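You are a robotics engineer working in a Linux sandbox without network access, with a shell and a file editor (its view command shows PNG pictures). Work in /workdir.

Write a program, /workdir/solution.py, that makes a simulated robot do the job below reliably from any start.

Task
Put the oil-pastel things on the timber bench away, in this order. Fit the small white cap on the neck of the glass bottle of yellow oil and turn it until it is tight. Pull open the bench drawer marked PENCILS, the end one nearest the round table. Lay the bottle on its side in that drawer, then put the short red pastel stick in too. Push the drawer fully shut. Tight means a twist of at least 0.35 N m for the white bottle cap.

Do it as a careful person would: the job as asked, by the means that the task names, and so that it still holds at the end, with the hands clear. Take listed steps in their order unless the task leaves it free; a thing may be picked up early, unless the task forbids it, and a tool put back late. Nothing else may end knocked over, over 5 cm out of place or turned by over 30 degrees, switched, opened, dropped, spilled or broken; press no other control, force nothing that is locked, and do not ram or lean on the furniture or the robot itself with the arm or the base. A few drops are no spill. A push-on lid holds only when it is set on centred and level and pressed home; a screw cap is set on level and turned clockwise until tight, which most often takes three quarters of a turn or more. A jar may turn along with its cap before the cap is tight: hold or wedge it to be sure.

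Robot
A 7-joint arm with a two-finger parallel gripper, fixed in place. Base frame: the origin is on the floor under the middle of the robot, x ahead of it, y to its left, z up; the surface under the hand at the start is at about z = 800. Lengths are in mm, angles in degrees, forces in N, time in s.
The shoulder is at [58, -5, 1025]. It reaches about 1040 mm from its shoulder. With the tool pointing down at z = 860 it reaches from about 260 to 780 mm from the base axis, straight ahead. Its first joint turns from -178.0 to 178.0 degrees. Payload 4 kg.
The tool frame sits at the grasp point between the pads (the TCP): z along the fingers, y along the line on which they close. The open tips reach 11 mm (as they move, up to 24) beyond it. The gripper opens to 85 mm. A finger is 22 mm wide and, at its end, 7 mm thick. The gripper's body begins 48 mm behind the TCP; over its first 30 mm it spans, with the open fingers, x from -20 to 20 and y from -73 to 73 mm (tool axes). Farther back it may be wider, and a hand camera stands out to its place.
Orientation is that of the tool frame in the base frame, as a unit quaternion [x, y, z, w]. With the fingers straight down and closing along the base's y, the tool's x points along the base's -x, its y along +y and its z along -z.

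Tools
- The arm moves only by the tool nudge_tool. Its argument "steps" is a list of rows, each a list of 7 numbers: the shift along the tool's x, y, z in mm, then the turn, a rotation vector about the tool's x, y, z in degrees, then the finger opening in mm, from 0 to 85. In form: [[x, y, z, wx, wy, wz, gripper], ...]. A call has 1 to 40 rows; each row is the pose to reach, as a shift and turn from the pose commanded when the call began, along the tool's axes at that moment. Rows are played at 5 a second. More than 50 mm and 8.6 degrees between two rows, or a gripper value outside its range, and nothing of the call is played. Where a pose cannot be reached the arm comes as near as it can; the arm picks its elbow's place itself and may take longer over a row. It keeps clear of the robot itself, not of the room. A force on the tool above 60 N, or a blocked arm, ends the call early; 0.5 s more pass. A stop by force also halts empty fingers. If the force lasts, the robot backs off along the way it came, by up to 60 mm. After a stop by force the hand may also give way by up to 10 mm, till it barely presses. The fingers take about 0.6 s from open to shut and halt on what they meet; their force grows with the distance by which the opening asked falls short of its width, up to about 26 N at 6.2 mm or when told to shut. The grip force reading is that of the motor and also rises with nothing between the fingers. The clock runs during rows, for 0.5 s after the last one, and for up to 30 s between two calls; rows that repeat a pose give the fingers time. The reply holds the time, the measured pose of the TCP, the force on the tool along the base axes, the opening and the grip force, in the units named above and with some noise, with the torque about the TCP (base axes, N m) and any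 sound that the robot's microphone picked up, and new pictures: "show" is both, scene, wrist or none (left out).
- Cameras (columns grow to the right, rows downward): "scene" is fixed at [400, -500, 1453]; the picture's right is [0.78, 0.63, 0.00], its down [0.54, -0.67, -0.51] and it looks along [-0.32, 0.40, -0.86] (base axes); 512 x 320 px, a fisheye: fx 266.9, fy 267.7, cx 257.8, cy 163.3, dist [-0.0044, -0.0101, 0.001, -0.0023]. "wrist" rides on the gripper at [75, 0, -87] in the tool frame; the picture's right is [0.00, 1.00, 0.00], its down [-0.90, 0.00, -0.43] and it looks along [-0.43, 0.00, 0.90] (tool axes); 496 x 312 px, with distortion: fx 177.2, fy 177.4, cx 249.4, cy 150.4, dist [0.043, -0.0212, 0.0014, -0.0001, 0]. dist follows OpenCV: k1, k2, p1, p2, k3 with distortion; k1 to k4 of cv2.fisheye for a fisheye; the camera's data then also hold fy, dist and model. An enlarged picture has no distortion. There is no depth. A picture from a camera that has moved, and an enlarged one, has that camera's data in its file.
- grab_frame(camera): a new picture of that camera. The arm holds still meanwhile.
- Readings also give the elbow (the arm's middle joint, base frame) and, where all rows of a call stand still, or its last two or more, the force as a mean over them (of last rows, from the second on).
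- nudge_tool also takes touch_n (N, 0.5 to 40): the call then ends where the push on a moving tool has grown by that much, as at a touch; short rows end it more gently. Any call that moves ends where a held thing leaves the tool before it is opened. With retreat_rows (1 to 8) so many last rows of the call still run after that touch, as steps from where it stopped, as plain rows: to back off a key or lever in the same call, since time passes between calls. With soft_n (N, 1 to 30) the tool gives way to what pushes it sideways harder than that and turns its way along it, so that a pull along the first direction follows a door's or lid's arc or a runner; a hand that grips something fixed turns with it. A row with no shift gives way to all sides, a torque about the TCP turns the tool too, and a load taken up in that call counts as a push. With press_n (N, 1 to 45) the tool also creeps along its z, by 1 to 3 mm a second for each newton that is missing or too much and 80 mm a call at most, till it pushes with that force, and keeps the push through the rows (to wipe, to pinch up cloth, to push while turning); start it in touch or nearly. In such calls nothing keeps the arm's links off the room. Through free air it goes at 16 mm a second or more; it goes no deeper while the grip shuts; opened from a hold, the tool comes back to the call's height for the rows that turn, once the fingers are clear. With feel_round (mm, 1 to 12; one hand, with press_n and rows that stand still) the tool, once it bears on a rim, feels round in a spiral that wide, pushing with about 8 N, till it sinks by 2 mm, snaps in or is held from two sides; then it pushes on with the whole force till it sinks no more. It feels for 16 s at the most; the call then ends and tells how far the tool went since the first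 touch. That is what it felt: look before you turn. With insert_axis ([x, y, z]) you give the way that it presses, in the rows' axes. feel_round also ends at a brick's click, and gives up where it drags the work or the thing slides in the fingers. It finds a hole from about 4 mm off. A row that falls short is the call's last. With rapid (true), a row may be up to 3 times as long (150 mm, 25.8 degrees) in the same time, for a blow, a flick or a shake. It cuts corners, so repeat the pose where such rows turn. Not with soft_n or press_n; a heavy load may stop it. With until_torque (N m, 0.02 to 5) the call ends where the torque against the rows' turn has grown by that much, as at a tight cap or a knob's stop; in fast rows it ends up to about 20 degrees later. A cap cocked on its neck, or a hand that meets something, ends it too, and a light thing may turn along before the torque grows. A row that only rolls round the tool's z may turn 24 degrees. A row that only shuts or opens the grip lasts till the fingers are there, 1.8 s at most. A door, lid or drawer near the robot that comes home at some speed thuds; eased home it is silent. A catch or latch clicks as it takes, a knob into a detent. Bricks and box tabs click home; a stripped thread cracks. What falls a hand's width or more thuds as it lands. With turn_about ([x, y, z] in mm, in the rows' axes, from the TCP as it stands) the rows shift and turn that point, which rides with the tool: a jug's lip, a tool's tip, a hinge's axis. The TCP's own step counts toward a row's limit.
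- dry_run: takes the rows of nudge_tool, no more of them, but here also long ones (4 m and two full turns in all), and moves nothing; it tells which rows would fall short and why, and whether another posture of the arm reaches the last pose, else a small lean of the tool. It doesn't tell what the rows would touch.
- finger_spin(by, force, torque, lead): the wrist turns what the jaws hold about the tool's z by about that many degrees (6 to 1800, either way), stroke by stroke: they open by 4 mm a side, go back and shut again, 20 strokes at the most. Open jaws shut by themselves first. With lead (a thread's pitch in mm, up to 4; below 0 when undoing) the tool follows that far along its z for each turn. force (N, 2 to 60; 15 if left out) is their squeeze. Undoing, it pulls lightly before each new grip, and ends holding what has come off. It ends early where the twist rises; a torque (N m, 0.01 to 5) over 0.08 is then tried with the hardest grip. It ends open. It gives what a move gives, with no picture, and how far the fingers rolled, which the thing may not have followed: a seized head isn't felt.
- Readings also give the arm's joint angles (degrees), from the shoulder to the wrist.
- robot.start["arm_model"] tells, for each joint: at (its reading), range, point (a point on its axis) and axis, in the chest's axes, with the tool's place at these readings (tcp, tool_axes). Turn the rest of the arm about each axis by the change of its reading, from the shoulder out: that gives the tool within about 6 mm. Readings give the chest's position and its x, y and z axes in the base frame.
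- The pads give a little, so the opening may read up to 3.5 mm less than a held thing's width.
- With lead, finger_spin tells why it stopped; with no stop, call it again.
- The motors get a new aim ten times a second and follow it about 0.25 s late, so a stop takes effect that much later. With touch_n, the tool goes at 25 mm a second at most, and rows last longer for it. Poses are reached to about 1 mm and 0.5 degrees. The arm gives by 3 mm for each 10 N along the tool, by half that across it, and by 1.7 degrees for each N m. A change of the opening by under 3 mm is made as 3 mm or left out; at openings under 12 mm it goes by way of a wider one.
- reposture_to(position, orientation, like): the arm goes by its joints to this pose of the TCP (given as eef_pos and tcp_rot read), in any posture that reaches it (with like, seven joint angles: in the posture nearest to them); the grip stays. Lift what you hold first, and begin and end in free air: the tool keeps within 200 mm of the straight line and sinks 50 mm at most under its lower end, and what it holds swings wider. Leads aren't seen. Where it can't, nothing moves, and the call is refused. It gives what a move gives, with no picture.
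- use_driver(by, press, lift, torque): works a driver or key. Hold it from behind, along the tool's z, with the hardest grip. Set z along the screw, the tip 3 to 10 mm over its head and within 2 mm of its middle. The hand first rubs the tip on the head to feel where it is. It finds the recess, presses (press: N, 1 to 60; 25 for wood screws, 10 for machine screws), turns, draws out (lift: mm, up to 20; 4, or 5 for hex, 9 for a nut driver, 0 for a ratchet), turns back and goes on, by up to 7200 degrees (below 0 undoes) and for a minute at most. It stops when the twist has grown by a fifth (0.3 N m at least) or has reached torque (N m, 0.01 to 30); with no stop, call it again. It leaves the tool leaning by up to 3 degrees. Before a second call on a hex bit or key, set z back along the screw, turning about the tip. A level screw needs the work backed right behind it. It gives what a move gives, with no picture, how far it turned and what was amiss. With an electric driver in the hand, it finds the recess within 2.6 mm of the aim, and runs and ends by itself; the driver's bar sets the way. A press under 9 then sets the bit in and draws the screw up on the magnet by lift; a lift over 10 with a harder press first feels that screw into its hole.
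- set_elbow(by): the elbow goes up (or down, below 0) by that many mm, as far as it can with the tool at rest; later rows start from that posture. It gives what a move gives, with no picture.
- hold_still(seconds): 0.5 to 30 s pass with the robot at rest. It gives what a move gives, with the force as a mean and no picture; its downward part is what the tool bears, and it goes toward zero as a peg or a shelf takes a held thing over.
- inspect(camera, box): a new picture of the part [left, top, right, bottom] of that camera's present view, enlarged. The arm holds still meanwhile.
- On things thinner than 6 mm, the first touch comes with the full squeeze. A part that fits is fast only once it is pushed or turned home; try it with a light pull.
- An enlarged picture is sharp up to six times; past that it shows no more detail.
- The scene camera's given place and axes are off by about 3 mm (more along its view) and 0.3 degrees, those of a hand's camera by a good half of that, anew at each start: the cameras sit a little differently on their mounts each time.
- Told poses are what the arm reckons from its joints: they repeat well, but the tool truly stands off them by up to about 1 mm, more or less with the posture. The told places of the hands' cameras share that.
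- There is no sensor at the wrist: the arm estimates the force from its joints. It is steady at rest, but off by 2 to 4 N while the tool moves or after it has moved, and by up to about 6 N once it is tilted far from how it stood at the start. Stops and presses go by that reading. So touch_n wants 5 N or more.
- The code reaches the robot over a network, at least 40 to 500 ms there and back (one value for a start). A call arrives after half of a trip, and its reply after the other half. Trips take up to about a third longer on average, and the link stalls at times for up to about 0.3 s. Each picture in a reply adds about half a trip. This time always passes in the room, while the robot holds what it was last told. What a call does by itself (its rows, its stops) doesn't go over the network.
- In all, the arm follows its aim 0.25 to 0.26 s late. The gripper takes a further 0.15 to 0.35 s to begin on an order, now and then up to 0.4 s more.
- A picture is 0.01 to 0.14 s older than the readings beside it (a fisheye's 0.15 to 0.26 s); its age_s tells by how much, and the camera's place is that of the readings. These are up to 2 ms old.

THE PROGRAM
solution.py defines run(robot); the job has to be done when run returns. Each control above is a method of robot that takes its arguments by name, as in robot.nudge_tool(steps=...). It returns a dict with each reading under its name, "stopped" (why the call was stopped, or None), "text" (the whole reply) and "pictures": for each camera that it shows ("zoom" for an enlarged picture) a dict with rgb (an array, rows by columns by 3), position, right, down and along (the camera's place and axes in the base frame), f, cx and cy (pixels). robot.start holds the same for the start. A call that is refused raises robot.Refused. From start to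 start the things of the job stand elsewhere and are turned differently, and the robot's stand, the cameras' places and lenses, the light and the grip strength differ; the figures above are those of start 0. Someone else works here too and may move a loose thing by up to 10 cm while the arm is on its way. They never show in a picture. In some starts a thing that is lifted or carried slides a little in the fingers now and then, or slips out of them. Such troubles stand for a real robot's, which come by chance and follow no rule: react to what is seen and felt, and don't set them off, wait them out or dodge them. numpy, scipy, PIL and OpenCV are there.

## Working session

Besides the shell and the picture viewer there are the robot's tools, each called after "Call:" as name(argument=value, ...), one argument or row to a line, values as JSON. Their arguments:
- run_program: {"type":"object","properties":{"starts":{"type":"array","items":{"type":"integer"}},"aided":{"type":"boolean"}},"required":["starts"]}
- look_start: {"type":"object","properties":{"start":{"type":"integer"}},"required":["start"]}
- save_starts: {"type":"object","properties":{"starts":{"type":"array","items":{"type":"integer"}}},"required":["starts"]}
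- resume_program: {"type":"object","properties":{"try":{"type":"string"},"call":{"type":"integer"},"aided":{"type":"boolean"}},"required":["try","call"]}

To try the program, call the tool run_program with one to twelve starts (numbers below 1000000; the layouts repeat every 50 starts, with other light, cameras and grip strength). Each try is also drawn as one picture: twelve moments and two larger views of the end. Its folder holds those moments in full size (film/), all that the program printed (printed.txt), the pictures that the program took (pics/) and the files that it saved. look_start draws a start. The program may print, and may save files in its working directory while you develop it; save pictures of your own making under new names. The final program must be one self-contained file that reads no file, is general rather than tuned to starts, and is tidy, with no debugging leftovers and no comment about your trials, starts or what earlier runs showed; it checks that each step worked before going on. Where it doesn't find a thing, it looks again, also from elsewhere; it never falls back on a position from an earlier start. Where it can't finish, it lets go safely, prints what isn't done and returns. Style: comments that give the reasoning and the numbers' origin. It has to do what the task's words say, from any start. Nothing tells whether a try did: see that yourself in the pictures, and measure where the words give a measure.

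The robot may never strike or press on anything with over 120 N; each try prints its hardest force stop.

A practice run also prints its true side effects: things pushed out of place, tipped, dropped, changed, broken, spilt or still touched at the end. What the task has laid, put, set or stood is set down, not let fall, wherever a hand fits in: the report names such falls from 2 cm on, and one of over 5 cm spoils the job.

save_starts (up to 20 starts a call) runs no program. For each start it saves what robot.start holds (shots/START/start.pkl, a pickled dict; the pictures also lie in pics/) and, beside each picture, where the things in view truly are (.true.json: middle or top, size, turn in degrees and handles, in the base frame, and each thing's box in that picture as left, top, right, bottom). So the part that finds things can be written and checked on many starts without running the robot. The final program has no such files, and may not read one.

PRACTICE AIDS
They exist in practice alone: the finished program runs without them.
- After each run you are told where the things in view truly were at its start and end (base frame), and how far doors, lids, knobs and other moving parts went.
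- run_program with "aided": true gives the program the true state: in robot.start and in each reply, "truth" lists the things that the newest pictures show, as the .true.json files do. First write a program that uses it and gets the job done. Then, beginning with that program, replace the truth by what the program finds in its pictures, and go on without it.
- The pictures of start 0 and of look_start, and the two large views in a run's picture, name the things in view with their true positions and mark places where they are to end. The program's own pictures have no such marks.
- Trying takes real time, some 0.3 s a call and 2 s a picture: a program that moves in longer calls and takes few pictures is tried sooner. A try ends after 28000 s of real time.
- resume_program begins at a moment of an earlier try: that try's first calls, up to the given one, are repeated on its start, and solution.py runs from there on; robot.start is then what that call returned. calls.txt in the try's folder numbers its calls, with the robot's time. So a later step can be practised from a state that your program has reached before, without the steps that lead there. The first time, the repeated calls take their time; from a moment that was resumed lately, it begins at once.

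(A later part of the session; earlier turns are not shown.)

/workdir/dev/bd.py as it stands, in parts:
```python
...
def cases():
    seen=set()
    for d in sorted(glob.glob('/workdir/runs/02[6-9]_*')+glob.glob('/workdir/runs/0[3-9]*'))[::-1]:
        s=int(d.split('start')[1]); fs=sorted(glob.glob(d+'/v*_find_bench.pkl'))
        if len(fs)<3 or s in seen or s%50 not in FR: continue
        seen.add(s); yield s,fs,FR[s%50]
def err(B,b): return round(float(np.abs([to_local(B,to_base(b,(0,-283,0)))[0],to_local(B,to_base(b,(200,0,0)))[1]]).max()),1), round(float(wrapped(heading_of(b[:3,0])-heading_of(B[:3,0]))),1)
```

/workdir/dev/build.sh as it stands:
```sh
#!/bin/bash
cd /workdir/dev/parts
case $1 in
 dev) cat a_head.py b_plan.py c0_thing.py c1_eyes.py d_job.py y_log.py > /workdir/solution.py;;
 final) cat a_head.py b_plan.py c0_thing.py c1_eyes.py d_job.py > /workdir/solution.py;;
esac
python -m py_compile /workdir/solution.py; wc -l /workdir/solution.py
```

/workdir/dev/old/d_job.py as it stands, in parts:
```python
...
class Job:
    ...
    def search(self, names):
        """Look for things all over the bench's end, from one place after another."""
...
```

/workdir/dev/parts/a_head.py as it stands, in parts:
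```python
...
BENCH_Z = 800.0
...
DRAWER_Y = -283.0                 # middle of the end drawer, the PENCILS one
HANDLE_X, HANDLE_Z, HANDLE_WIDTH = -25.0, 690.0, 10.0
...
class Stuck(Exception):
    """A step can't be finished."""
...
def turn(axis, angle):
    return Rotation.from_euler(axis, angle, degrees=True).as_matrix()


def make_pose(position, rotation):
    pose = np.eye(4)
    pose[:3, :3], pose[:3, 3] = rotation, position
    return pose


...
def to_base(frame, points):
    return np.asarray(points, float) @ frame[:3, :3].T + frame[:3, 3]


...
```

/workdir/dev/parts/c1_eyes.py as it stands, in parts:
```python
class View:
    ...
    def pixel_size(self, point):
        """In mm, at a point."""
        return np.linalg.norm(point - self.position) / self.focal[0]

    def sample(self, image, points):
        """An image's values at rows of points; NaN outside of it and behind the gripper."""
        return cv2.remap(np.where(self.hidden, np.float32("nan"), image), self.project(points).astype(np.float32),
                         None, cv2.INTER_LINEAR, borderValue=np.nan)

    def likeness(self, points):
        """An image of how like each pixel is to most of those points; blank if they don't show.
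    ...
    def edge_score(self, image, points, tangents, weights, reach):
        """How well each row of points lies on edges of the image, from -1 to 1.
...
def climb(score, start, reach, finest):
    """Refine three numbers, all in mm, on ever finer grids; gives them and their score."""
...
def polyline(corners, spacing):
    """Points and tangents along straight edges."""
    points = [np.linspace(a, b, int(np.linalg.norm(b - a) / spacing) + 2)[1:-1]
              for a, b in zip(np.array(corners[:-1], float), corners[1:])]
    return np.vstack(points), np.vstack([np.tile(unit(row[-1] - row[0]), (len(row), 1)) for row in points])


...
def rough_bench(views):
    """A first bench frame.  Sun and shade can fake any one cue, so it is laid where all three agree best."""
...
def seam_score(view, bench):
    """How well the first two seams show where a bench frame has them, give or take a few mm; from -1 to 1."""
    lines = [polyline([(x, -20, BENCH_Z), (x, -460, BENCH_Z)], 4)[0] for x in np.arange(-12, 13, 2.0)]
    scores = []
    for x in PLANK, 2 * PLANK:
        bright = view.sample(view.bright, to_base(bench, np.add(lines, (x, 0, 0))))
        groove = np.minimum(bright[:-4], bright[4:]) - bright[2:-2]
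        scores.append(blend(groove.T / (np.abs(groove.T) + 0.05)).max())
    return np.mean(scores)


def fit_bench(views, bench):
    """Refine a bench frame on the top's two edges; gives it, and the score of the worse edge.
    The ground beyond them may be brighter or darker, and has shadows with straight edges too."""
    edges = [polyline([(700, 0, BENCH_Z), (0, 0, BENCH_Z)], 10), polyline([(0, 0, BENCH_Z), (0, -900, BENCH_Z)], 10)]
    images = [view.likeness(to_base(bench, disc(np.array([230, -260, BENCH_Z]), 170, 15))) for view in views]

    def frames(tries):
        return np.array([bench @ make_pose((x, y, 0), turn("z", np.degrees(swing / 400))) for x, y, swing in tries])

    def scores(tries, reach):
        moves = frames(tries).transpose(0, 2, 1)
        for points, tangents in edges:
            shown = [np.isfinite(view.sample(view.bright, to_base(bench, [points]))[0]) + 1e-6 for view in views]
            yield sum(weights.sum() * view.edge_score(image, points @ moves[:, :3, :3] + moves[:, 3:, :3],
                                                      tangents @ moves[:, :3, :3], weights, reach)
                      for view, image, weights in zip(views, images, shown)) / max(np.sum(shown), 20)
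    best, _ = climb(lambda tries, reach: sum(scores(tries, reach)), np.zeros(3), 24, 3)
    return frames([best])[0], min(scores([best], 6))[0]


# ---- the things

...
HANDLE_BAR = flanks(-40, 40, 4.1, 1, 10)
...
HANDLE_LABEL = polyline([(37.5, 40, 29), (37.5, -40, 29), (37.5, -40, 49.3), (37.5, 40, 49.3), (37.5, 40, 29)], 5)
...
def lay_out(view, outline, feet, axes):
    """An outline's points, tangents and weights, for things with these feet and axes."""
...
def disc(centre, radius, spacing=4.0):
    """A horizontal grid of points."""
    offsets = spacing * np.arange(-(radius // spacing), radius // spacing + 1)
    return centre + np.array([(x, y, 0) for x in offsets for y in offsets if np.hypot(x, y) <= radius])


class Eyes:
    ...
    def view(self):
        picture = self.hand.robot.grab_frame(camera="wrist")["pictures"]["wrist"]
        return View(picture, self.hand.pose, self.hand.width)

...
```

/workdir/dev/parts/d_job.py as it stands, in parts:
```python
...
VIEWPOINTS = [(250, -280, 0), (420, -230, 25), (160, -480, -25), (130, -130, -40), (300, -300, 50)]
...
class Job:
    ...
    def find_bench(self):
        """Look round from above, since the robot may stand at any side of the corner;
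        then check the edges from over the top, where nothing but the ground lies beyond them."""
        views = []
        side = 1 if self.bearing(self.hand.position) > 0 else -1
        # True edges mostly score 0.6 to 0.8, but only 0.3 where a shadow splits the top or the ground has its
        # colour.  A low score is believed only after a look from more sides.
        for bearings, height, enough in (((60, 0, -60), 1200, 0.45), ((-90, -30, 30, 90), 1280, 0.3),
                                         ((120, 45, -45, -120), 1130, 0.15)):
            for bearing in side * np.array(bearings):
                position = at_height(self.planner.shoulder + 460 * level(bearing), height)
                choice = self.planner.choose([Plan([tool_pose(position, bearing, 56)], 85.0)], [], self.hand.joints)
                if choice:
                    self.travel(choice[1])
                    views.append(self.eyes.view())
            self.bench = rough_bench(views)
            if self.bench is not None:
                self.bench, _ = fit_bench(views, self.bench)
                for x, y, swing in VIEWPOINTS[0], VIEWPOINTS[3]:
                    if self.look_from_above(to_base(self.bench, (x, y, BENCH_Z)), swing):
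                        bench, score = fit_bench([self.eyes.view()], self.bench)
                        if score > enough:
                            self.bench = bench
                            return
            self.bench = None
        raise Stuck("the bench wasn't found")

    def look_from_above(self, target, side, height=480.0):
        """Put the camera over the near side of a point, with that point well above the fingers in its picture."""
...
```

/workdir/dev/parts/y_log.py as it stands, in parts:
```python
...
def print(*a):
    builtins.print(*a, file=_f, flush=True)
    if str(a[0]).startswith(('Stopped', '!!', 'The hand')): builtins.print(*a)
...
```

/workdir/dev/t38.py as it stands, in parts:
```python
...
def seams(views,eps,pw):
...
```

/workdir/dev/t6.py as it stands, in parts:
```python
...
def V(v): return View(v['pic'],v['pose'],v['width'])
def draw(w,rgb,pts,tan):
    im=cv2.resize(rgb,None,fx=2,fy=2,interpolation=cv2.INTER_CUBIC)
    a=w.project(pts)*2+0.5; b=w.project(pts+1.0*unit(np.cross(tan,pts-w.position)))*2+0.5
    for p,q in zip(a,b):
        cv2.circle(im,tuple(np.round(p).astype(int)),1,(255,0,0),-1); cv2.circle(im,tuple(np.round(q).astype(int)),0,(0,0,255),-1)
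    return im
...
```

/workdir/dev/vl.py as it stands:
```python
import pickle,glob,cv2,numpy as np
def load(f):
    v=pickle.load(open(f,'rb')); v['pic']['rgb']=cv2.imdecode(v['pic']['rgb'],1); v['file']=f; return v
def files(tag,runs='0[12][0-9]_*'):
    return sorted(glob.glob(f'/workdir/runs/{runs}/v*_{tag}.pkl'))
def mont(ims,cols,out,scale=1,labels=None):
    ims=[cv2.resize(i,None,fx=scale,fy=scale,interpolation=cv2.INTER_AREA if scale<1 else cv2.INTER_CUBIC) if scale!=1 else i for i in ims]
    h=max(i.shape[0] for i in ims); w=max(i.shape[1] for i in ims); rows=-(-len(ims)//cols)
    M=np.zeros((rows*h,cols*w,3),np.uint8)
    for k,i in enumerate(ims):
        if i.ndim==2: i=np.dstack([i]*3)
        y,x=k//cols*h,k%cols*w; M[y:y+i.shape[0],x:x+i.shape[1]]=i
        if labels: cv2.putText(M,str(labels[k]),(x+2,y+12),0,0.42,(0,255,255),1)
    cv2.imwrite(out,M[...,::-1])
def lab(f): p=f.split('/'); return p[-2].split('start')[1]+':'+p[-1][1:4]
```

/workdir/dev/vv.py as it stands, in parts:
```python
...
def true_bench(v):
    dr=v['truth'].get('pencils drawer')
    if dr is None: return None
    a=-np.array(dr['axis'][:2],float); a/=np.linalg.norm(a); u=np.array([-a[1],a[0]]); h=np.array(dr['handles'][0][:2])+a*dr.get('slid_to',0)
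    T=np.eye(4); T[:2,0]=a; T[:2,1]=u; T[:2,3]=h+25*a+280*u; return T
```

```bash
cd /workdir/dev; python - <<'E'
p='parts/c1_eyes.py'; s=open(p).read()
a=s.index('def fit_bench(views, bench):'); b=s.index('# ---- the things')
new='''def fit_bench(view, bench):
    """Refine a bench frame on the top's two edges; gives it, and the worst score of those and the seams.
    The ground beyond the edges may be brighter or darker, and has shadows with straight edges too."""
    edges = [polyline([(700, 0, BENCH_Z), (0, 0, BENCH_Z)], 10), polyline([(0, 0, BENCH_Z), (0, -900, BENCH_Z)], 10)]
    image = view.likeness(to_base(bench, disc(np.array([230, -260, BENCH_Z]), 170, 15)))

    def frames(tries):
        return np.array([bench @ make_pose((x, y, 0), turn("z", np.degrees(swing / 400))) for x, y, swing in tries])

    def scores(tries, reach):
        moves = frames(tries).transpose(0, 2, 1)
        for points, tangents in edges:
            shown = np.isfinite(view.sample(view.bright, to_base(bench, [points]))[0]) + 1e-6
            yield min(1, shown.sum() / 20) * view.edge_score(image, points @ moves[:, :3, :3] + moves[:, 3:, :3],
                                                             tangents @ moves[:, :3, :3], shown, reach)
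    best, _ = climb(lambda tries, reach: sum(scores(tries, reach)), np.zeros(3), 24, 3)
    fitted = frames([best])[0]
    return fitted, min(min(scores([best], 6))[0], 1.5 * seam_score(view, fitted))


'''
s=s[:a]+new+s[b:]
s=s.replace('''give or take a few mm; from -1 to 1."""''','''give or take 8 mm.
    True ones score 0.3 to 0.8, and the wood's grain about 0."""''')
open(p,'w').write(s)
p='parts/d_job.py'; s=open(p).read()
old=s[s.index("            self.bench = rough_bench(views)\n"):s.index('        raise Stuck("the bench wasn\'t found")')]
new='''            if views:
                self.bench = rough_bench(views)
                for x, y, swing in VIEWPOINTS[0], VIEWPOINTS[3]:
                    if self.look_from_above(to_base(self.bench, (x, y, BENCH_Z)), swing):
                        bench, score = fit_bench(self.eyes.view(), self.bench)
                        if score > enough:
                            self.bench = bench
                            return
            self.bench = None
'''
s=s.replace(old,new)
open(p,'w').write(s)
E
cat > t45.py <<'E'
from bd import *
import sys,time
out=[]
for s,fs,B in list(cases())[int(sys.argv[1])::2]:
    vs=[load(f) for f in fs]; rng=np.random.default_rng(s)
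    chk=[V(v) for v in vs[3:] if v['bench'] is not None][:1]
    for k in range(4):
        r=B@make_pose((*rng.uniform(-25,25,2),0),turn('z',rng.uniform(-1.5,1.5)))
        f,sc=fit_bench(chk[0],r); out.append((s,'near',err(B,f),round(sc,2)))
    for k in range(8):
        sh=rng.uniform(-400,400,2)
        if k<3: sh[0]=150*rng.integers(-1,2)
        r=B@make_pose((*sh,0),turn('z',0 if k<5 else rng.choice([90,180,-90])))
        f,sc=fit_bench(chk[0],r); out.append((s,'far',err(B,f),round(sc,2)))
pickle.dump(out,open(f'/tmp/d45_{sys.argv[1]}.pkl','wb'))
E
(time python t45.py 0) 2>&1 | tail -6 & (python t45.py 1 2>&1 | tail -3); wait
python - <<'E'
import pickle,numpy as np
D=pickle.load(open('/tmp/d45_0.pkl','rb'))+pickle.load(open('/tmp/d45_1.pkl','rb'))
N=[d for d in D if d[1]=='near']; F=[d for d in D if d[1]=='far' and (d[2][0]>20 or abs(d[2][1])>5)]
print(sorted(N,key=lambda d:-d[2][0])[:10]); print(sorted(N,key=lambda d:d[3])[:16]); print(len(F),sorted(F,key=lambda d:-d[3])[:12])
E
```

```text
real	1m12.034s
user	1m11.299s
sys	0m0.093s
[(188, 'near', (27.7, -1.3), np.float32(-0.08)), (188, 'near', (27.7, -1.1), np.float32(-0.04)), (288, 'near', (10.7, 0.1), np.float64(0.78)), (288, 'near', (10.6, -0.0), np.float64(0.78)), (214, 'near', (8.8, 0.1), np.float64(0.77)), (214, 'near', (8.6, 0.1), np.float64(0.76)), (288, 'near', (8.6, -0.1), np.float64(0.76)), (231, 'near', (8.6, 0.2), np.float64(0.77)), (231, 'near', (8.4, 0.2), np.float64(0.78)), (287, 'near', (8.3, 0.5), np.float32(0.59))]
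[(188, 'near', (27.7, -1.3), np.float32(-0.08)), (188, 'near', (27.7, -1.1), np.float32(-0.04)), (284, 'near', (1.3, -0.1), np.float64(0.26)), (284, 'near', (0.9, -0.2), np.float64(0.27)), (284, 'near', (1.1, -0.2), np.float64(0.27)), (179, 'near', (4.8, 0.4), np.float64(0.29)), (284, 'near', (1.1, -0.1), np.float64(0.3)), (179, 'near', (4.6, 0.3), np.float64(0.3)), (179, 'near', (4.6, 0.2), np.float64(0.3)), (179, 'near', (5.0, 0.3), np.float64(0.32)), (138, 'near', (4.9, 0.6), np.float32(0.38)), (187, 'near', (2.7, 0.2), np.float32(0.42)), (289, 'near', (4.0, 0.0), np.float64(0.42)), (289, 'near', (3.4, 0.1), np.float64(0.43)), (287, 'near', (7.6, 0.7), np.float32(0.44)), (289, 'near', (3.2, 0.2), np.float64(0.44))]
929 [(221, 'far', (154.1, 0.2), np.float64(0.42)), (8, 'far', (282.4, 0.0), np.float32(0.28)), (203, 'far', (73.7, -0.6), np.float32(0.26)), (167, 'far', (112.7, 0.0), np.float64(0.24)), (170, 'far', (295.1, 0.2), np.float64(0.23)), (157, 'far', (98.7, 0.4), np.float64(0.22)), (206, 'far', (72.4, 0.4), np.float64(0.21)), (216, 'far', (156.4, -0.2), np.float64(0.2)), (172, 'far', (118.1, 0.0), np.float64(0.2)), (13, 'far', (154.5, -0.2), np.float64(0.19)), (213, 'far', (153.1, -0.2), np.float64(0.19)), (270, 'far', (284.7, -0.2), np.float64(0.18))]
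```

```bash
cd /workdir/dev; python - <<'E'
p='parts/d_job.py'; s=open(p).read()
s=s.replace('''(((60, 0, -60), 1200, 0.45), ((-90, -30, 30, 90), 1280, 0.3),''','''(((60, 0, -60), 1200, 0.35), ((-90, -30, 30, 90), 1280, 0.25),''')
s=s.replace('''then check the edges from over the top, where nothing but the ground lies beyond them."""''','''then check seams and edges from over the top, where nothing but the ground lies beyond them."""''')
open(p,'w').write(s)
E
sed -n '/def find_bench/,/wasn.t found/p' parts/d_job.py; ./build.sh dev; awk 'length>120' parts/{a_head,b_plan,c0_thing,c1_eyes,d_job}.py
```

```text
    def find_bench(self):
        """Look round from above, since the robot may stand at any side of the corner;
        then check seams and edges from over the top, where nothing but the ground lies beyond them."""
        views = []
        side = 1 if self.bearing(self.hand.position) > 0 else -1
        # True edges mostly score 0.6 to 0.8, but only 0.3 where a shadow splits the top or the ground has its
        # colour.  A low score is believed only after a look from more sides.
        for bearings, height, enough in (((60, 0, -60), 1200, 0.35), ((-90, -30, 30, 90), 1280, 0.25),
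                                         ((120, 45, -45, -120), 1130, 0.15)):
            for bearing in side * np.array(bearings):
                position = at_height(self.planner.shoulder + 460 * level(bearing), height)
                choice = self.planner.choose([Plan([tool_pose(position, bearing, 56)], 85.0)], [], self.hand.joints)
                if choice:
                    self.travel(choice[1])
                    views.append(self.eyes.view())
            if views:
                self.bench = rough_bench(views)
                for x, y, swing in VIEWPOINTS[0], VIEWPOINTS[3]:
                    if self.look_from_above(to_base(self.bench, (x, y, BENCH_Z)), swing):
                        bench, score = fit_bench(self.eyes.view(), self.bench)
                        if score > enough:
                            self.bench = bench
                            return
            self.bench = None
        raise Stuck("the bench wasn't found")
1740 /workdir/solution.py
```

Call:
run_program(
  starts=[289,179,188,284],
  aided=true,
)

```text
start 289: the program ran to its end; ended at 386 s after 202 calls; force stops 0; side effects: none; picture: runs/043_start289/film.png
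truly, at the start (base frame, mm): linseed oil bottle middle [830.0, -11.0, 871.0], turned -142.0 degrees; pencils drawer middle [799.0, -237.0, 670.0], slid to 0.0 (shut 0.0, open 340.0); dark red pastel middle [721.0, -294.0, 806.0], turned 86.0 degrees
truly, at the end (base frame, mm): pencils drawer middle [799.0, -237.0, 670.0], slid to -0.0 (shut 0.0, open 340.0)
truly, parts that move: pencils drawer slides from 0 (shut) to 340 (open) mm: 0 at the start, 0 to 292.4 on the way, -0 at the end; rags drawer slides from 0 (shut) to 340 (open) mm: 0 at the start, 0 to 0 on the way, 0 at the end
!! again bottle [ 540.8 -449.6  667. ] [ 528.8 -439.6  667. ]
!! no handle None 293.8886540206375
!! no handle None 293.8886540206375
!! no handle None 293.8886540206375

start 179: the program ran to its end; ended at 344 s after 173 calls; force stops 0; side effects: none; picture: runs/043_start179/film.png
truly, at the start (base frame, mm): linseed oil bottle middle [397.0, -839.0, 871.0], turned -91.0 degrees; pencils drawer middle [318.0, -647.0, 670.0], slid to 0.0 (shut 0.0, open 340.0); dark red pastel middle [244.0, -805.0, 806.0], turned -22.0 degrees
truly, at the end (base frame, mm): pencils drawer middle [318.0, -647.0, 670.0], slid to -0.0 (shut 0.0, open 340.0)
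truly, parts that move: pencils drawer slides from 0 (shut) to 340 (open) mm: 0 at the start, 0 to 297.4 on the way, -0 at the end; rags drawer slides from 0 (shut) to 340 (open) mm: 0 at the start, 0 to 0 on the way, 0 at the end; easel board turns from 0 (shut) to 65 (open) degrees: -0 at the start, -0 to -0 on the way, -0 at the end

start 188: the program ran to its end; ended at 487 s after 287 calls; force stops 0; side effects: none; picture: runs/043_start188/film.png
truly, at the start (base frame, mm): linseed oil bottle middle [751.0, -21.0, 871.0], turned -141.0 degrees; pencils drawer middle [753.0, 121.0, 670.0], slid to 0.0 (shut 0.0, open 340.0); dark red pastel middle [856.0, 228.0, 806.0], turned 102.0 degrees
truly, at the end (base frame, mm): pencils drawer middle [753.0, 121.0, 670.0], slid to 0.0 (shut 0.0, open 340.0)
truly, parts that move: pencils drawer slides from 0 (shut) to 340 (open) mm: 0 at the start, 0 to 296.9 on the way, 0 at the end; rags drawer slides from 0 (shut) to 340 (open) mm: 0 at the start, 0 to 0 on the way, 0 at the end; easel board turns from 0 (shut) to 65 (open) degrees: -0 at the start, -0 to -0 on the way, -0 at the end
!! sag 28.0 [641.9 -14.  875.5]
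!! let go 191
!! sag 26.0 [642.  -13.9 875.8]
!! let go 219

start 284: the program ran to its end; ended at 333 s after 162 calls; force stops 0; side effects: none; picture: runs/043_start284/film.png
truly, at the start (base frame, mm): linseed oil bottle middle [601.0, 316.0, 871.0], turned 9.0 degrees; pencils drawer middle [799.0, 329.0, 670.0], slid to 0.0 (shut 0.0, open 340.0); dark red pastel middle [703.0, 466.0, 806.0], turned 137.0 degrees
truly, at the end (base frame, mm): pencils drawer middle [799.0, 329.0, 670.0], slid to -0.0 (shut 0.0, open 340.0)
truly, parts that move: pencils drawer slides from 0 (shut) to 340 (open) mm: 0 at the start, 0 to 298.8 on the way, -0 at the end; rags drawer slides from 0 (shut) to 340 (open) mm: 0 at the start, 0 to 0 on the way, 0 at the end
```

```bash
cd /workdir; grep -n "BENCH\|HANDLE\|no handle\|TORQUE" runs/043_start*/log.txt | cut -c1-150; ls runs/043_start289/ | grep handle; cat dev/ends.py; cat dev/vv.py
```

```text
runs/043_start179/log.txt:10:  BENCH [ 604.5 -451.5] -89.8 0.24
runs/043_start179/log.txt:13:  BENCH [ 604.5 -451.5] -90.0 0.4
runs/043_start179/log.txt:118:  TORQUE 0.46
runs/043_start179/log.txt:125:  HANDLE [ 1.5 -6.   1. ] 0.0
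runs/043_start179/log.txt:133:  HANDLE [-5.   2.5  1. ] 297.4
runs/043_start179/log.txt:194:  HANDLE [-0.5  3.   1. ] 302.4
runs/043_start179/log.txt:203:  HANDLE [4.5 0.  1. ] 5.399999999999977
runs/043_start188/log.txt:9:  BENCH [818.  466.4] -44.7 0.49
runs/043_start188/log.txt:166:  TORQUE 0.4
runs/043_start188/log.txt:190:  TORQUE 0.51
runs/043_start188/log.txt:197:  HANDLE [-1.  12.5 -1.5] 0.0
runs/043_start188/log.txt:206:  HANDLE [  0.  -15.   -1.5] 296.91503529794176
runs/043_start188/log.txt:346:  HANDLE [ -1.5 -15.5  -1. ] 296.9150352979418
runs/043_start188/log.txt:355:  HANDLE [-1.  -7.5 -1. ] 0.8646674794671867
runs/043_start284/log.txt:15:  BENCH [459.6 390.3] 44.8 0.42
runs/043_start284/log.txt:74:  TORQUE 0.38
runs/043_start284/log.txt:100:  TORQUE 0.52
runs/043_start284/log.txt:107:  HANDLE [-2. -4.  0.] 0.0
runs/043_start284/log.txt:115:  HANDLE [3.  1.5 0. ] 298.7539615869325
runs/043_start284/log.txt:177:  HANDLE [-0.5  0.5  0. ] 295.7539615869326
runs/043_start284/log.txt:186:  HANDLE [ 1.   1.5 -0.5] -2.993115115593014
runs/043_start289/log.txt:9:  BENCH [ 460.  -177.1] 45.0 0.51
runs/043_start289/log.txt:136:  TORQUE 0.46
runs/043_start289/log.txt:143:  HANDLE [ 4.  -4.   0.5] 0.0
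runs/043_start289/log.txt:152:  HANDLE [-1.5  0.5  0.5] 292.38865402063743
runs/043_start289/log.txt:223:!! no handle None 293.8886540206375
runs/043_start289/log.txt:230:!! no handle None 293.8886540206375
runs/043_start289/log.txt:237:!! no handle None 293.8886540206375
runs/043_start289/log.txt:246:  HANDLE [ 1. 13.  0.] 1.146446609406837
v114_find_handle.pkl
v122_find_handle.pkl
v178_find_handle.pkl
v179_find_handle.pkl
v184_find_handle.pkl
v185_find_handle.pkl
v190_find_handle.pkl
v191_find_handle.pkl
v199_find_handle.pkl
from vl import *
import sys,re
ims=[];labs=[]
for d in sorted(glob.glob('/workdir/runs/%s_*'%sys.argv[1])):
    log=open(d+'/log.txt').read().split('\n')
    for key in sys.argv[2:]:
        hit=[i for i,l in enumerate(log) if l.endswith(key) and 'PIC zoom' in l]
        if not hit: continue
        i=hit[-1]; n=int(log[i].split()[0]); v=load(glob.glob(f'{d}/v{n:03d}_*')[0])
        m=re.search(r'score (\S+)',log[i+1]); ims.append(cv2.resize(v['pic']['rgb'],(310,195),interpolation=cv2.INTER_AREA)); labs.append(lab(v['file'])+' '+(m.group(1) if m else ''))
mont(ims,4,'/workdir/view/m.png',1,labs)
import sys
from vl import *
def ns(*parts):
    g={}; exec(compile(''.join(open(f'/workdir/dev/parts/{p}.py').read() for p in parts),'sol','exec'),g); return g
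def true_bench(v):
    dr=v['truth'].get('pencils drawer')
    if dr is None: return None
    a=-np.array(dr['axis'][:2],float); a/=np.linalg.norm(a); u=np.array([-a[1],a[0]]); h=np.array(dr['handles'][0][:2])+a*dr.get('slid_to',0)
    T=np.eye(4); T[:2,0]=a; T[:2,1]=u; T[:2,3]=h+25*a+280*u; return T
```

View /workdir/runs/043_start289/film.png

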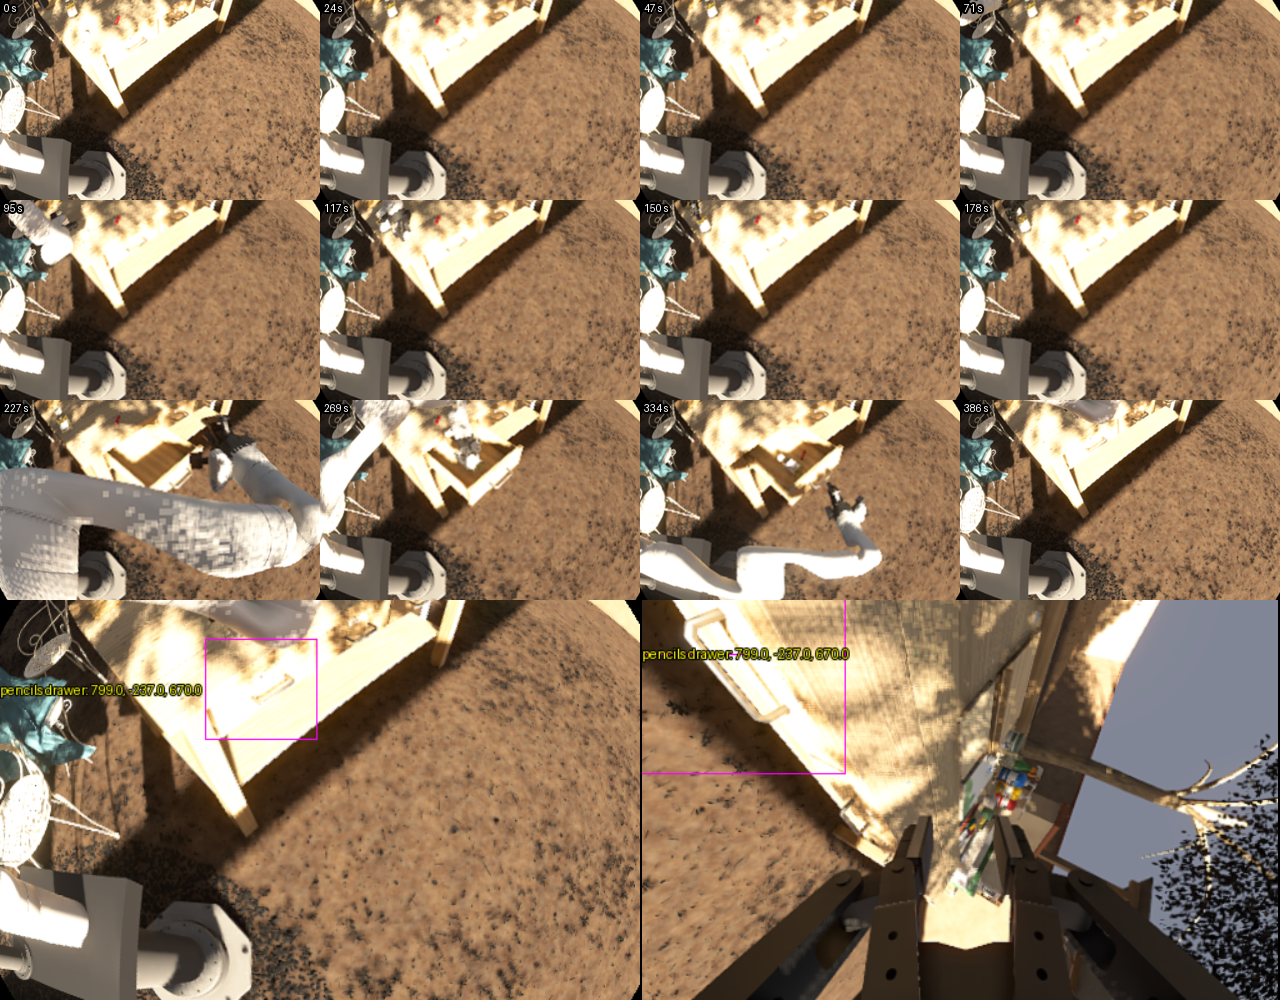

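```bash
cd /workdir/dev; cat > t46.py <<'E'
from t6 import *
import sys
ims=[];labs=[]
for f in sys.argv[1:]:
  for ff in sorted(glob.glob('/workdir/runs/'+f)):
    v=load(ff); w=V(v); B=v['bench']; T=true_bench(v); axes=B[:3,:3].T
    mid=to_base(B,(HANDLE_X-v['pulled'],DRAWER_Y,HANDLE_Z))
    p,t=(r@axes for r in HANDLE_LABEL); bp,bt,_=lay_out(w,HANDLE_BAR,mid[None],axes[1])
    im=draw(w,v['pic']['rgb'],np.vstack([mid+p,bp[0]]),np.vstack([t,bt[0]])); ims.append(cv2.resize(im,(620,390),interpolation=cv2.INTER_AREA)); labs.append(ff[14:])
    dr=v['truth'].get('pencils drawer'); print(ff,None if dr is None else (np.array(dr['handles'][0])-mid)@B[:3,:3])
mont(ims,2,'/workdir/view/m.png',1,labs)
E
python t46.py '043_start188/v*find_handle.pkl' '043_start289/v17[8]_find_handle.pkl' '043_start289/v1[89][049]_find_handle.pkl'
```

```text
/workdir/runs/043_start188/v160_find_handle.pkl [-0.16792152 -7.07087266  0.        ]
/workdir/runs/043_start188/v168_find_handle.pkl [  0.76594339 -18.09289022   0.        ]
/workdir/runs/043_start188/v278_find_handle.pkl [  0.76594339 -18.09289022   0.        ]
/workdir/runs/043_start188/v286_find_handle.pkl [  1.69674596 -19.57087266   0.        ]
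/workdir/runs/043_start289/v178_find_handle.pkl [-2.49107166  4.93737469  0.        ]
/workdir/runs/043_start289/v184_find_handle.pkl [-2.49107166  4.93737469  0.        ]
/workdir/runs/043_start289/v190_find_handle.pkl [-2.49107166  4.93737469  0.        ]
/workdir/runs/043_start289/v199_find_handle.pkl [-2.49107166  4.93737469  0.        ]
```

View /workdir/view/m.png

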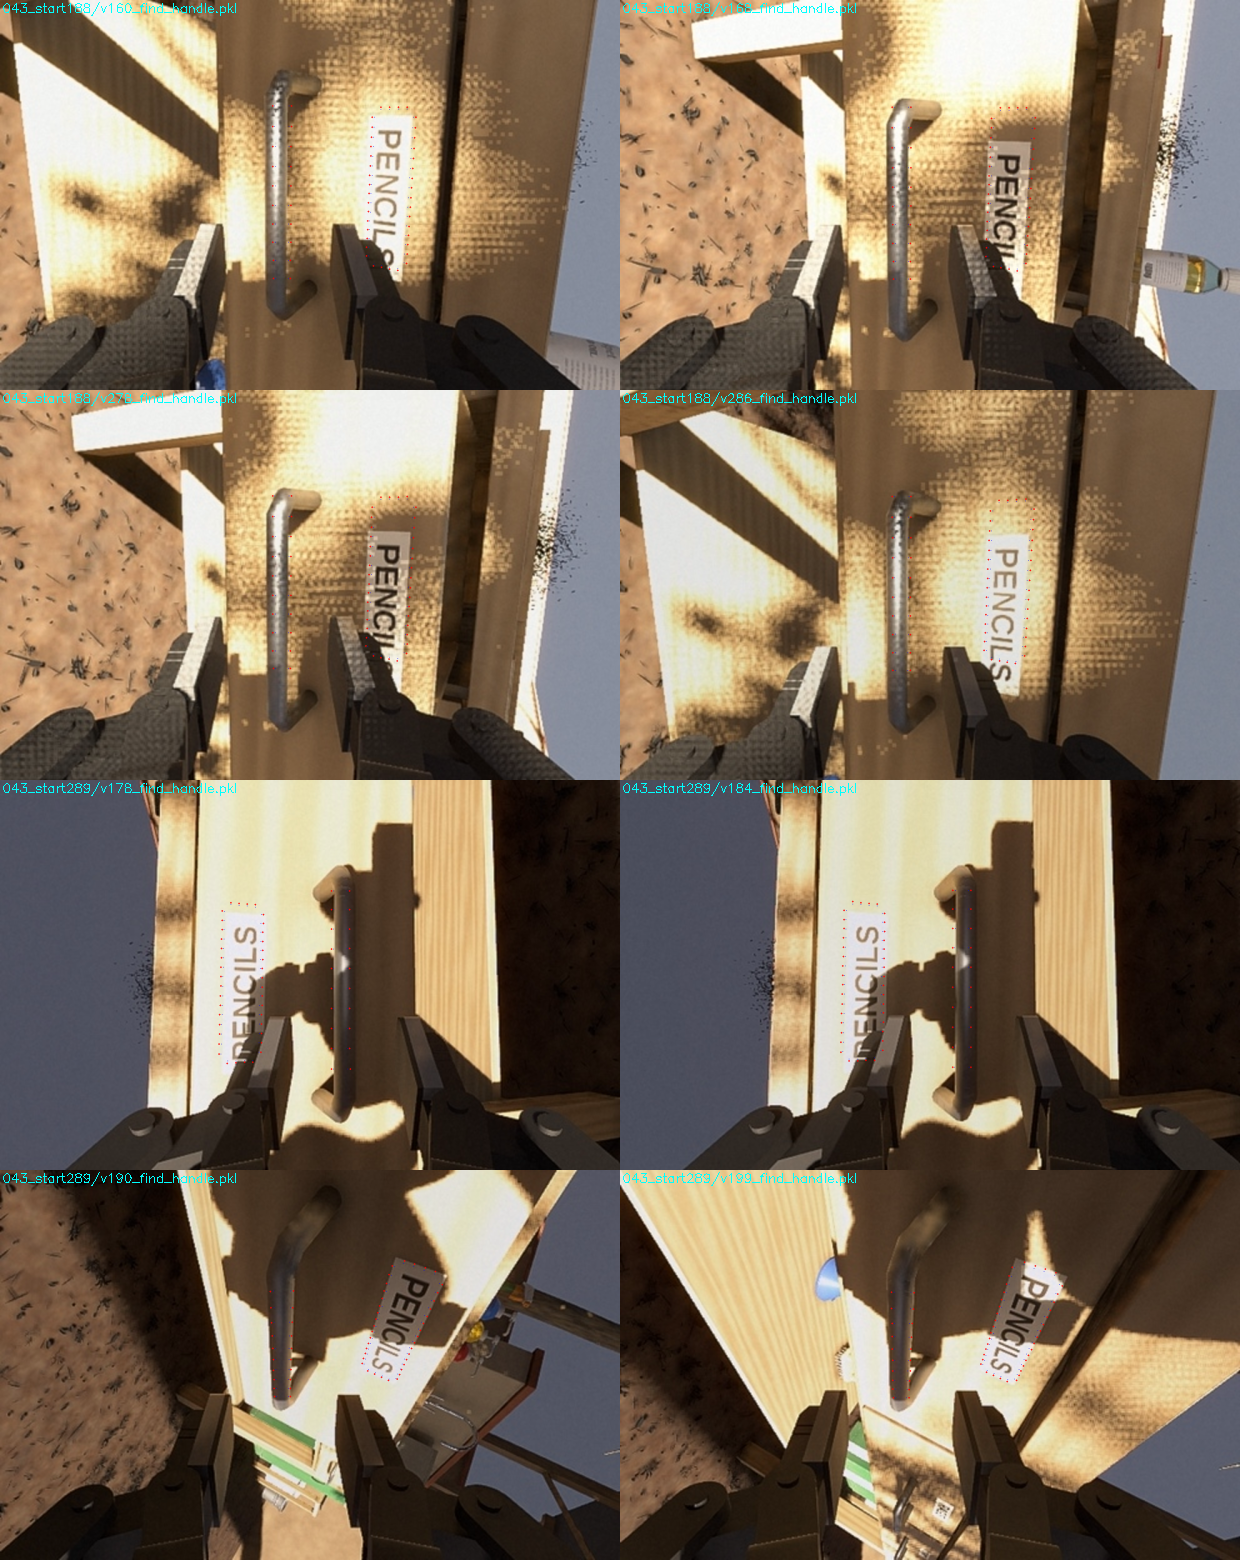

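```bash
cd /workdir/dev; cat > t47.py <<'E'
from t6 import *
import re,collections
# true handle y per layout from aided runs / truth; else from the run's printed start truth is not available -> use medians
rows=[]
for d in sorted(glob.glob('/workdir/runs/02[6-9]_*')+glob.glob('/workdir/runs/0[3-9]*')):
    hs=sorted(glob.glob(d+'/v*_find_handle.pkl'))
    if not hs: continue
    L=[l for l in open(d+'/log.txt') if 'HANDLE [' in l]
    ys=[[float(x) for x in re.search(r'\[(.*?)\]',l).group(1).split()] for l in L]
    if len(ys)<3: continue
    v=pickle.load(open(hs[0],'rb')); dr=v['truth'].get('pencils drawer'); B=v['bench']
    t=None if dr is None else ((np.array(dr['handles'][0])-to_base(B,(HANDLE_X,DRAWER_Y,HANDLE_Z)))@B[:3,:3])[:2].round(1)
    rows.append((d[14:],ys[0][:2],[y[1] for y in ys[1:]],t))
A=[r for r in rows if r[3] is not None]
for r in A: print(*r)
print(len(rows)); 
f=np.array([r[1][1] for r in rows]); later=np.array([np.median(r[2]) for r in rows])
print('first y',np.percentile(f,[0,2,10,50,90,98,100]),'later resid',np.percentile(later,[0,2,10,50,90,98,100]),'sum',np.percentile(f+later,[0,2,10,50,90,98,100]))
for r in rows:
    if abs(r[1][1])>7 or abs(np.median(r[2]))>6: print(*r)
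print('first x',np.percentile([r[1][0] for r in rows],[0,2,10,50,90,98,100]))
E
python t47.py
```

```text
027_start126 [-2.5, -1.5] [-1.5, -1.0, 0.5] [-3.9 -2.7]
027_start128 [-2.5, -1.0] [-0.0, -1.0, -0.0] [-2. -3.]
027_start129 [0.0, -2.0] [2.0, 2.0, 0.5] [-3.  -3.6]
027_start130 [0.0, -2.5] [0.5, -0.5, 0.0] [ 1.4 -4. ]
027_start131 [-4.0, 2.5] [0.5, -6.0, -5.5] [-1.5 -0.5]
027_start133 [-3.5, -2.5] [-0.5, -0.5, -0.0] [-2.2 -3.4]
027_start134 [-1.0, -1.0] [-1.5, -0.5, 0.5] [-0.4 -2.2]
027_start135 [-2.5, -3.5] [-1.5, 0.5, -1.0, -3.0, -2.0, -2.0, -1.5] [-2.2 -3.8]
027_start136 [-4.5, -0.5] [0.0, -0.0, 0.5] [-0.1 -2.5]
027_start137 [-1.0, -1.0] [1.5, 1.5, -0.0] [-1.6 -2. ]
031_start2 [-1.0, -1.0] [1.5, 1.0, 0.0] [-2.9 -1.6]
031_start3 [-3.5, -2.0] [0.5, 0.0, -0.5] [-2.9 -2. ]
031_start4 [4.5, -0.5] [1.0, -0.0, -0.5] [ 2.4 -0.9]
031_start6 [1.0, 1.5] [0.5, -0.5, 0.0] [0.  2.9]
031_start7 [1.5, -1.5] [2.0, 0.5, -0.5] [-0.6 -0.9]
031_start8 [-2.0, 5.0] [-1.5, -3.0, -3.5] [-1.9  2.7]
031_start9 [-3.5, 1.0] [-2.0, -2.5, -1.0] [-3.1 -0.6]
032_start10 [-3.5, -1.0] [1.5, -0.5, 0.0] [-3.4  1.9]
032_start12 [-4.5, -2.5] [0.5, 1.0, 1.0] [ 1.  -2.5]
032_start13 [-2.5, 1.5] [-1.0, -4.0, -2.0] [-0.5 -1.2]
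032_start14 [-2.5, 1.0] [-1.0, -4.0, -3.5] [-1.7 -2.7]
032_start16 [-3.5, -2.0] [0.0, 3.5, 3.0] [-2.1  1.1]
032_start17 [-1.0, 6.0] [1.0, 0.5, -1.0] [-2.1  4.1]
032_start5 [-4.0, 0.5] [2.0, 1.0, -1.0] [-2.8 -2.1]
033_start11 [-1.0, -0.0] [2.0, 1.5, 0.5] [-1.6  0.1]
033_start13 [-1.5, 2.0] [-2.0, -4.0, -3.5] [ 1.  -1.2]
033_start18 [-2.0, 4.0] [2.5, 3.5, 3.0] [-3.   4.8]
033_start20 [-4.0, -0.5] [2.0, -2.0, -3.5] [-3.1 -2.3]
033_start21 [4.0, 1.0] [-0.5, 0.5, -1.0] [ 1. -1.]
034_start12 [-5.5, -4.5] [-2.5, -2.0, -0.0] [ 0.4 -5.4]
034_start19 [-0.5, 1.5] [-1.5, -1.5, -0.5] [-3.7 -1.3]
034_start21 [3.0, -0.0] [0.5, 0.5, 0.5] [ 1. -1.]
034_start22 [-2.0, 2.0] [1.5, -2.0, -2.0] [-1.5  1.6]
034_start23 [2.0, -1.0] [1.0, 0.5, -0.5] [ 2.5 -1.3]
034_start24 [-1.0, 2.5] [0.0, -0.5, -0.5] [-2.   1.5]
043_start179 [1.5, -6.0] [2.5, 3.0, 0.0] [-1.5 -3.5]
043_start188 [-1.0, 12.5] [-15.0, -15.5, -7.5] [-0.2 -7.1]
043_start284 [-2.0, -4.0] [1.5, 0.5, 1.5] [ 0.6 -0.4]
043_start289 [4.0, -4.0] [0.5, 13.0] [0.4 0.9]
130
first y [-9.   -6.   -4.05 -0.5   3.55 11.21 13.  ] later resid [-18.    -14.42   -3.5     0.      2.5     5.735  17.   ] sum [-12.    -7.13  -4.05  -1.     2.5    7.84  17.  ]
029_start132 [-0.5, -4.5] [-2.5, -9.0, -7.5] None
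030_start160 [-4.0, 0.0] [18.0, 17.0, -0.0] None
030_start163 [-2.5, 4.0] [-1.5, -8.0, -10.0] None
030_start165 [-5.0, 11.5] [-15.5, -15.5, -15.5] None
036_start188 [57.5, 11.0] [-5.0, -8.0, -7.5, 5.5] None
037_start162 [-1.0, 13.0] [-18.0, -18.0, -17.5] None
037_start188 [-2.0, 10.0] [-14.0, -14.5, -4.0] None
042_start284 [-2.0, -9.0] [8.0, 5.0, 9.5] None
042_start286 [3.5, -8.5] [0.5, 0.0, 0.5] None
043_start188 [-1.0, 12.5] [-15.0, -15.5, -7.5] [-0.2 -7.1]
043_start289 [4.0, -4.0] [0.5, 13.0] [0.4 0.9]
first x [-8.5  -6.21 -5.   -2.    3.    5.92 57.5 ]
```

```bash
cd /workdir/dev; cat > t48.py <<'E'
from t6 import *
import sys
rows=[]
fs=sorted(glob.glob('/workdir/runs/03[5-9]_*/v*_find_handle.pkl')+glob.glob('/workdir/runs/04*/v*_find_handle.pkl'))
for f in fs[int(sys.argv[1])::2]:
    v=load(f); view=V(v); bench=v['bench']; axes=bench[:3,:3].T
    expected=to_base(bench,(HANDLE_X-v['pulled'],DRAWER_Y,HANDLE_Z))
    if view.focal[0]<190: continue
    def score(shifts, reach):
        middles = expected + shifts @ axes
        points, tangents = (rows @ axes for rows in HANDLE_LABEL)
        bar = view.edge_score(view.plain, *lay_out(view, HANDLE_BAR, middles, axes[1]), reach)
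        label = view.edge_score(view.white, middles[:, None] + points, tangents, np.ones(len(points)), reach)
        return (bar + label) / 2 - 0.001 * shifts[:, 2] ** 2 - 0.0002 * shifts[:, 1] ** 2
    shifts = np.array(list(itertools.product(range(-300, 301, 4), range(-8, 9, 4), (-3, 0, 3))), float)
    sc=score(shifts,3.0); fin=max(1.0, view.pixel_size(expected))
    near=np.abs(shifts[:,0])<=12; far=np.abs(shifts[:,0])>30
    b,q=climb(score,shifts[near][np.argmax(sc[near])],2.0,fin); b2,q2=climb(score,shifts[far][np.argmax(sc[far])],2.0,fin)
    rows.append((f[14:-16],b,round(q,2),b2,round(q2,2)))
pickle.dump(rows,open(f'/tmp/d48_{sys.argv[1]}.pkl','wb'))
E
python t48.py 0 & python t48.py 1; wait; python - <<'E'
import pickle,numpy as np
D=pickle.load(open('/tmp/d48_0.pkl','rb'))+pickle.load(open('/tmp/d48_1.pkl','rb')); print(len(D))
for d in sorted(D,key=lambda d:d[2])[:22]: print(*d)
print()
for d in sorted([d for d in D if abs(d[3][0])>25],key=lambda d:-d[4])[:8]: print(*d)
print(np.percentile([d[1][0] for d in D],[0,1,10,50,90,99,100]),np.percentile([d[2] for d in D],[0,1,10,50,90,99,100]))
E
```

```text
317
036_start188/v157 [13.   3.  -6.5] 0.21 [56.5  0.5 -1. ] 0.4
035_start167/v209 [1.5 7.  1. ] 0.23 [145.5   1.5   2.5] 0.3
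035_start167/v215 [-7.  2.  2.] 0.23 [139.    1.5   6. ] 0.24
035_start167/v203 [2.  3.  0.5] 0.24 [144.   -6.5   2.5] 0.33
038_start216/v107 [2.5 3.5 0. ] 0.26 [-45.  -18.    1.5] 0.11
038_start216/v118 [-6.5 -4.5  0.5] 0.26 [-101.    0.   -5.] 0.17
038_start216/v112 [1.  2.  0.5] 0.27 [-38.5  -8.5   3. ] 0.12
038_start216/v187 [3.5 2.  0. ] 0.27 [-42.5  -8.5   2.5] 0.11
037_start162/v097 [-2.5 -4.5 -2. ] 0.34 [-43.   -7.   -0.5] 0.19
036_start188/v162 [-5.  -2.5 -2. ] 0.36 [-60.   -1.5   2.5] 0.18
035_start167/v152 [-1.  -1.   1.5] 0.36 [155.    0.    4.5] 0.2
037_start204/v130 [-2.5 -2.  -1. ] 0.36 [-60.5  -2.    2.5] 0.15
043_start289/v178 [-0.5  4.5 -1. ] 0.37 [-85.5   7.   -5.5] 0.27
043_start289/v184 [ 1.   3.5 -1.5] 0.37 [-85.5   6.5  -4.5] 0.27
037_start162/v153 [ 4.5 -2.   0.5] 0.38 [-28.5  -8.    0. ] 0.14
042_start284/v178 [-0.5 -2.5  0. ] 0.38 [-51.5   7.    2. ] 0.17
042_start284/v126 [0. 4. 0.] 0.39 [-30.  -7.   0.] 0.23
037_start162/v090 [-1.5 -2.5 -2. ] 0.41 [-40.   8.   1.] 0.23
035_start167/v221 [ 2.  -4.   0.5] 0.42 [43.  -4.   2.5] 0.18
036_start188/v168 [-3. -5. -1.] 0.43 [47.5 -0.5  4. ] 0.28
042_start284/v119 [-3.5 -2.5  0. ] 0.43 [-36.5  -5.   -0.5] 0.23
037_start188/v233 [-2.  6. -2.] 0.44 [58.  -4.5 -0.5] 0.27

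042_start288/v101 [0.5 4.5 0. ] 0.62 [147.   -1.5   0. ] 0.42
042_start288/v166 [0.5 0.  0. ] 0.6 [148.   2.  -1.] 0.42
037_start206/v181 [-1.   0.5 -1. ] 0.58 [145.   -4.5  -2. ] 0.41
036_start188/v227 [ 0. -8. -1.] 0.5 [143.   -3.5  -0.5] 0.4
036_start188/v157 [13.   3.  -6.5] 0.21 [56.5  0.5 -1. ] 0.4
036_start188/v176 [ 0.5 -8.  -1. ] 0.49 [143.  -4.  -1.] 0.4
036_start185/v227 [0.  3.5 0. ] 0.52 [-52.   -2.5  -0.5] 0.39
040_start224/v167 [-0.5 -3.5 -1.5] 0.58 [163.5  -1.5   1. ] 0.39
[-7.   -5.5  -2.5   0.    2.    4.92 13.  ] [0.21   0.2432 0.46   0.61   0.68   0.7    0.71  ]
```

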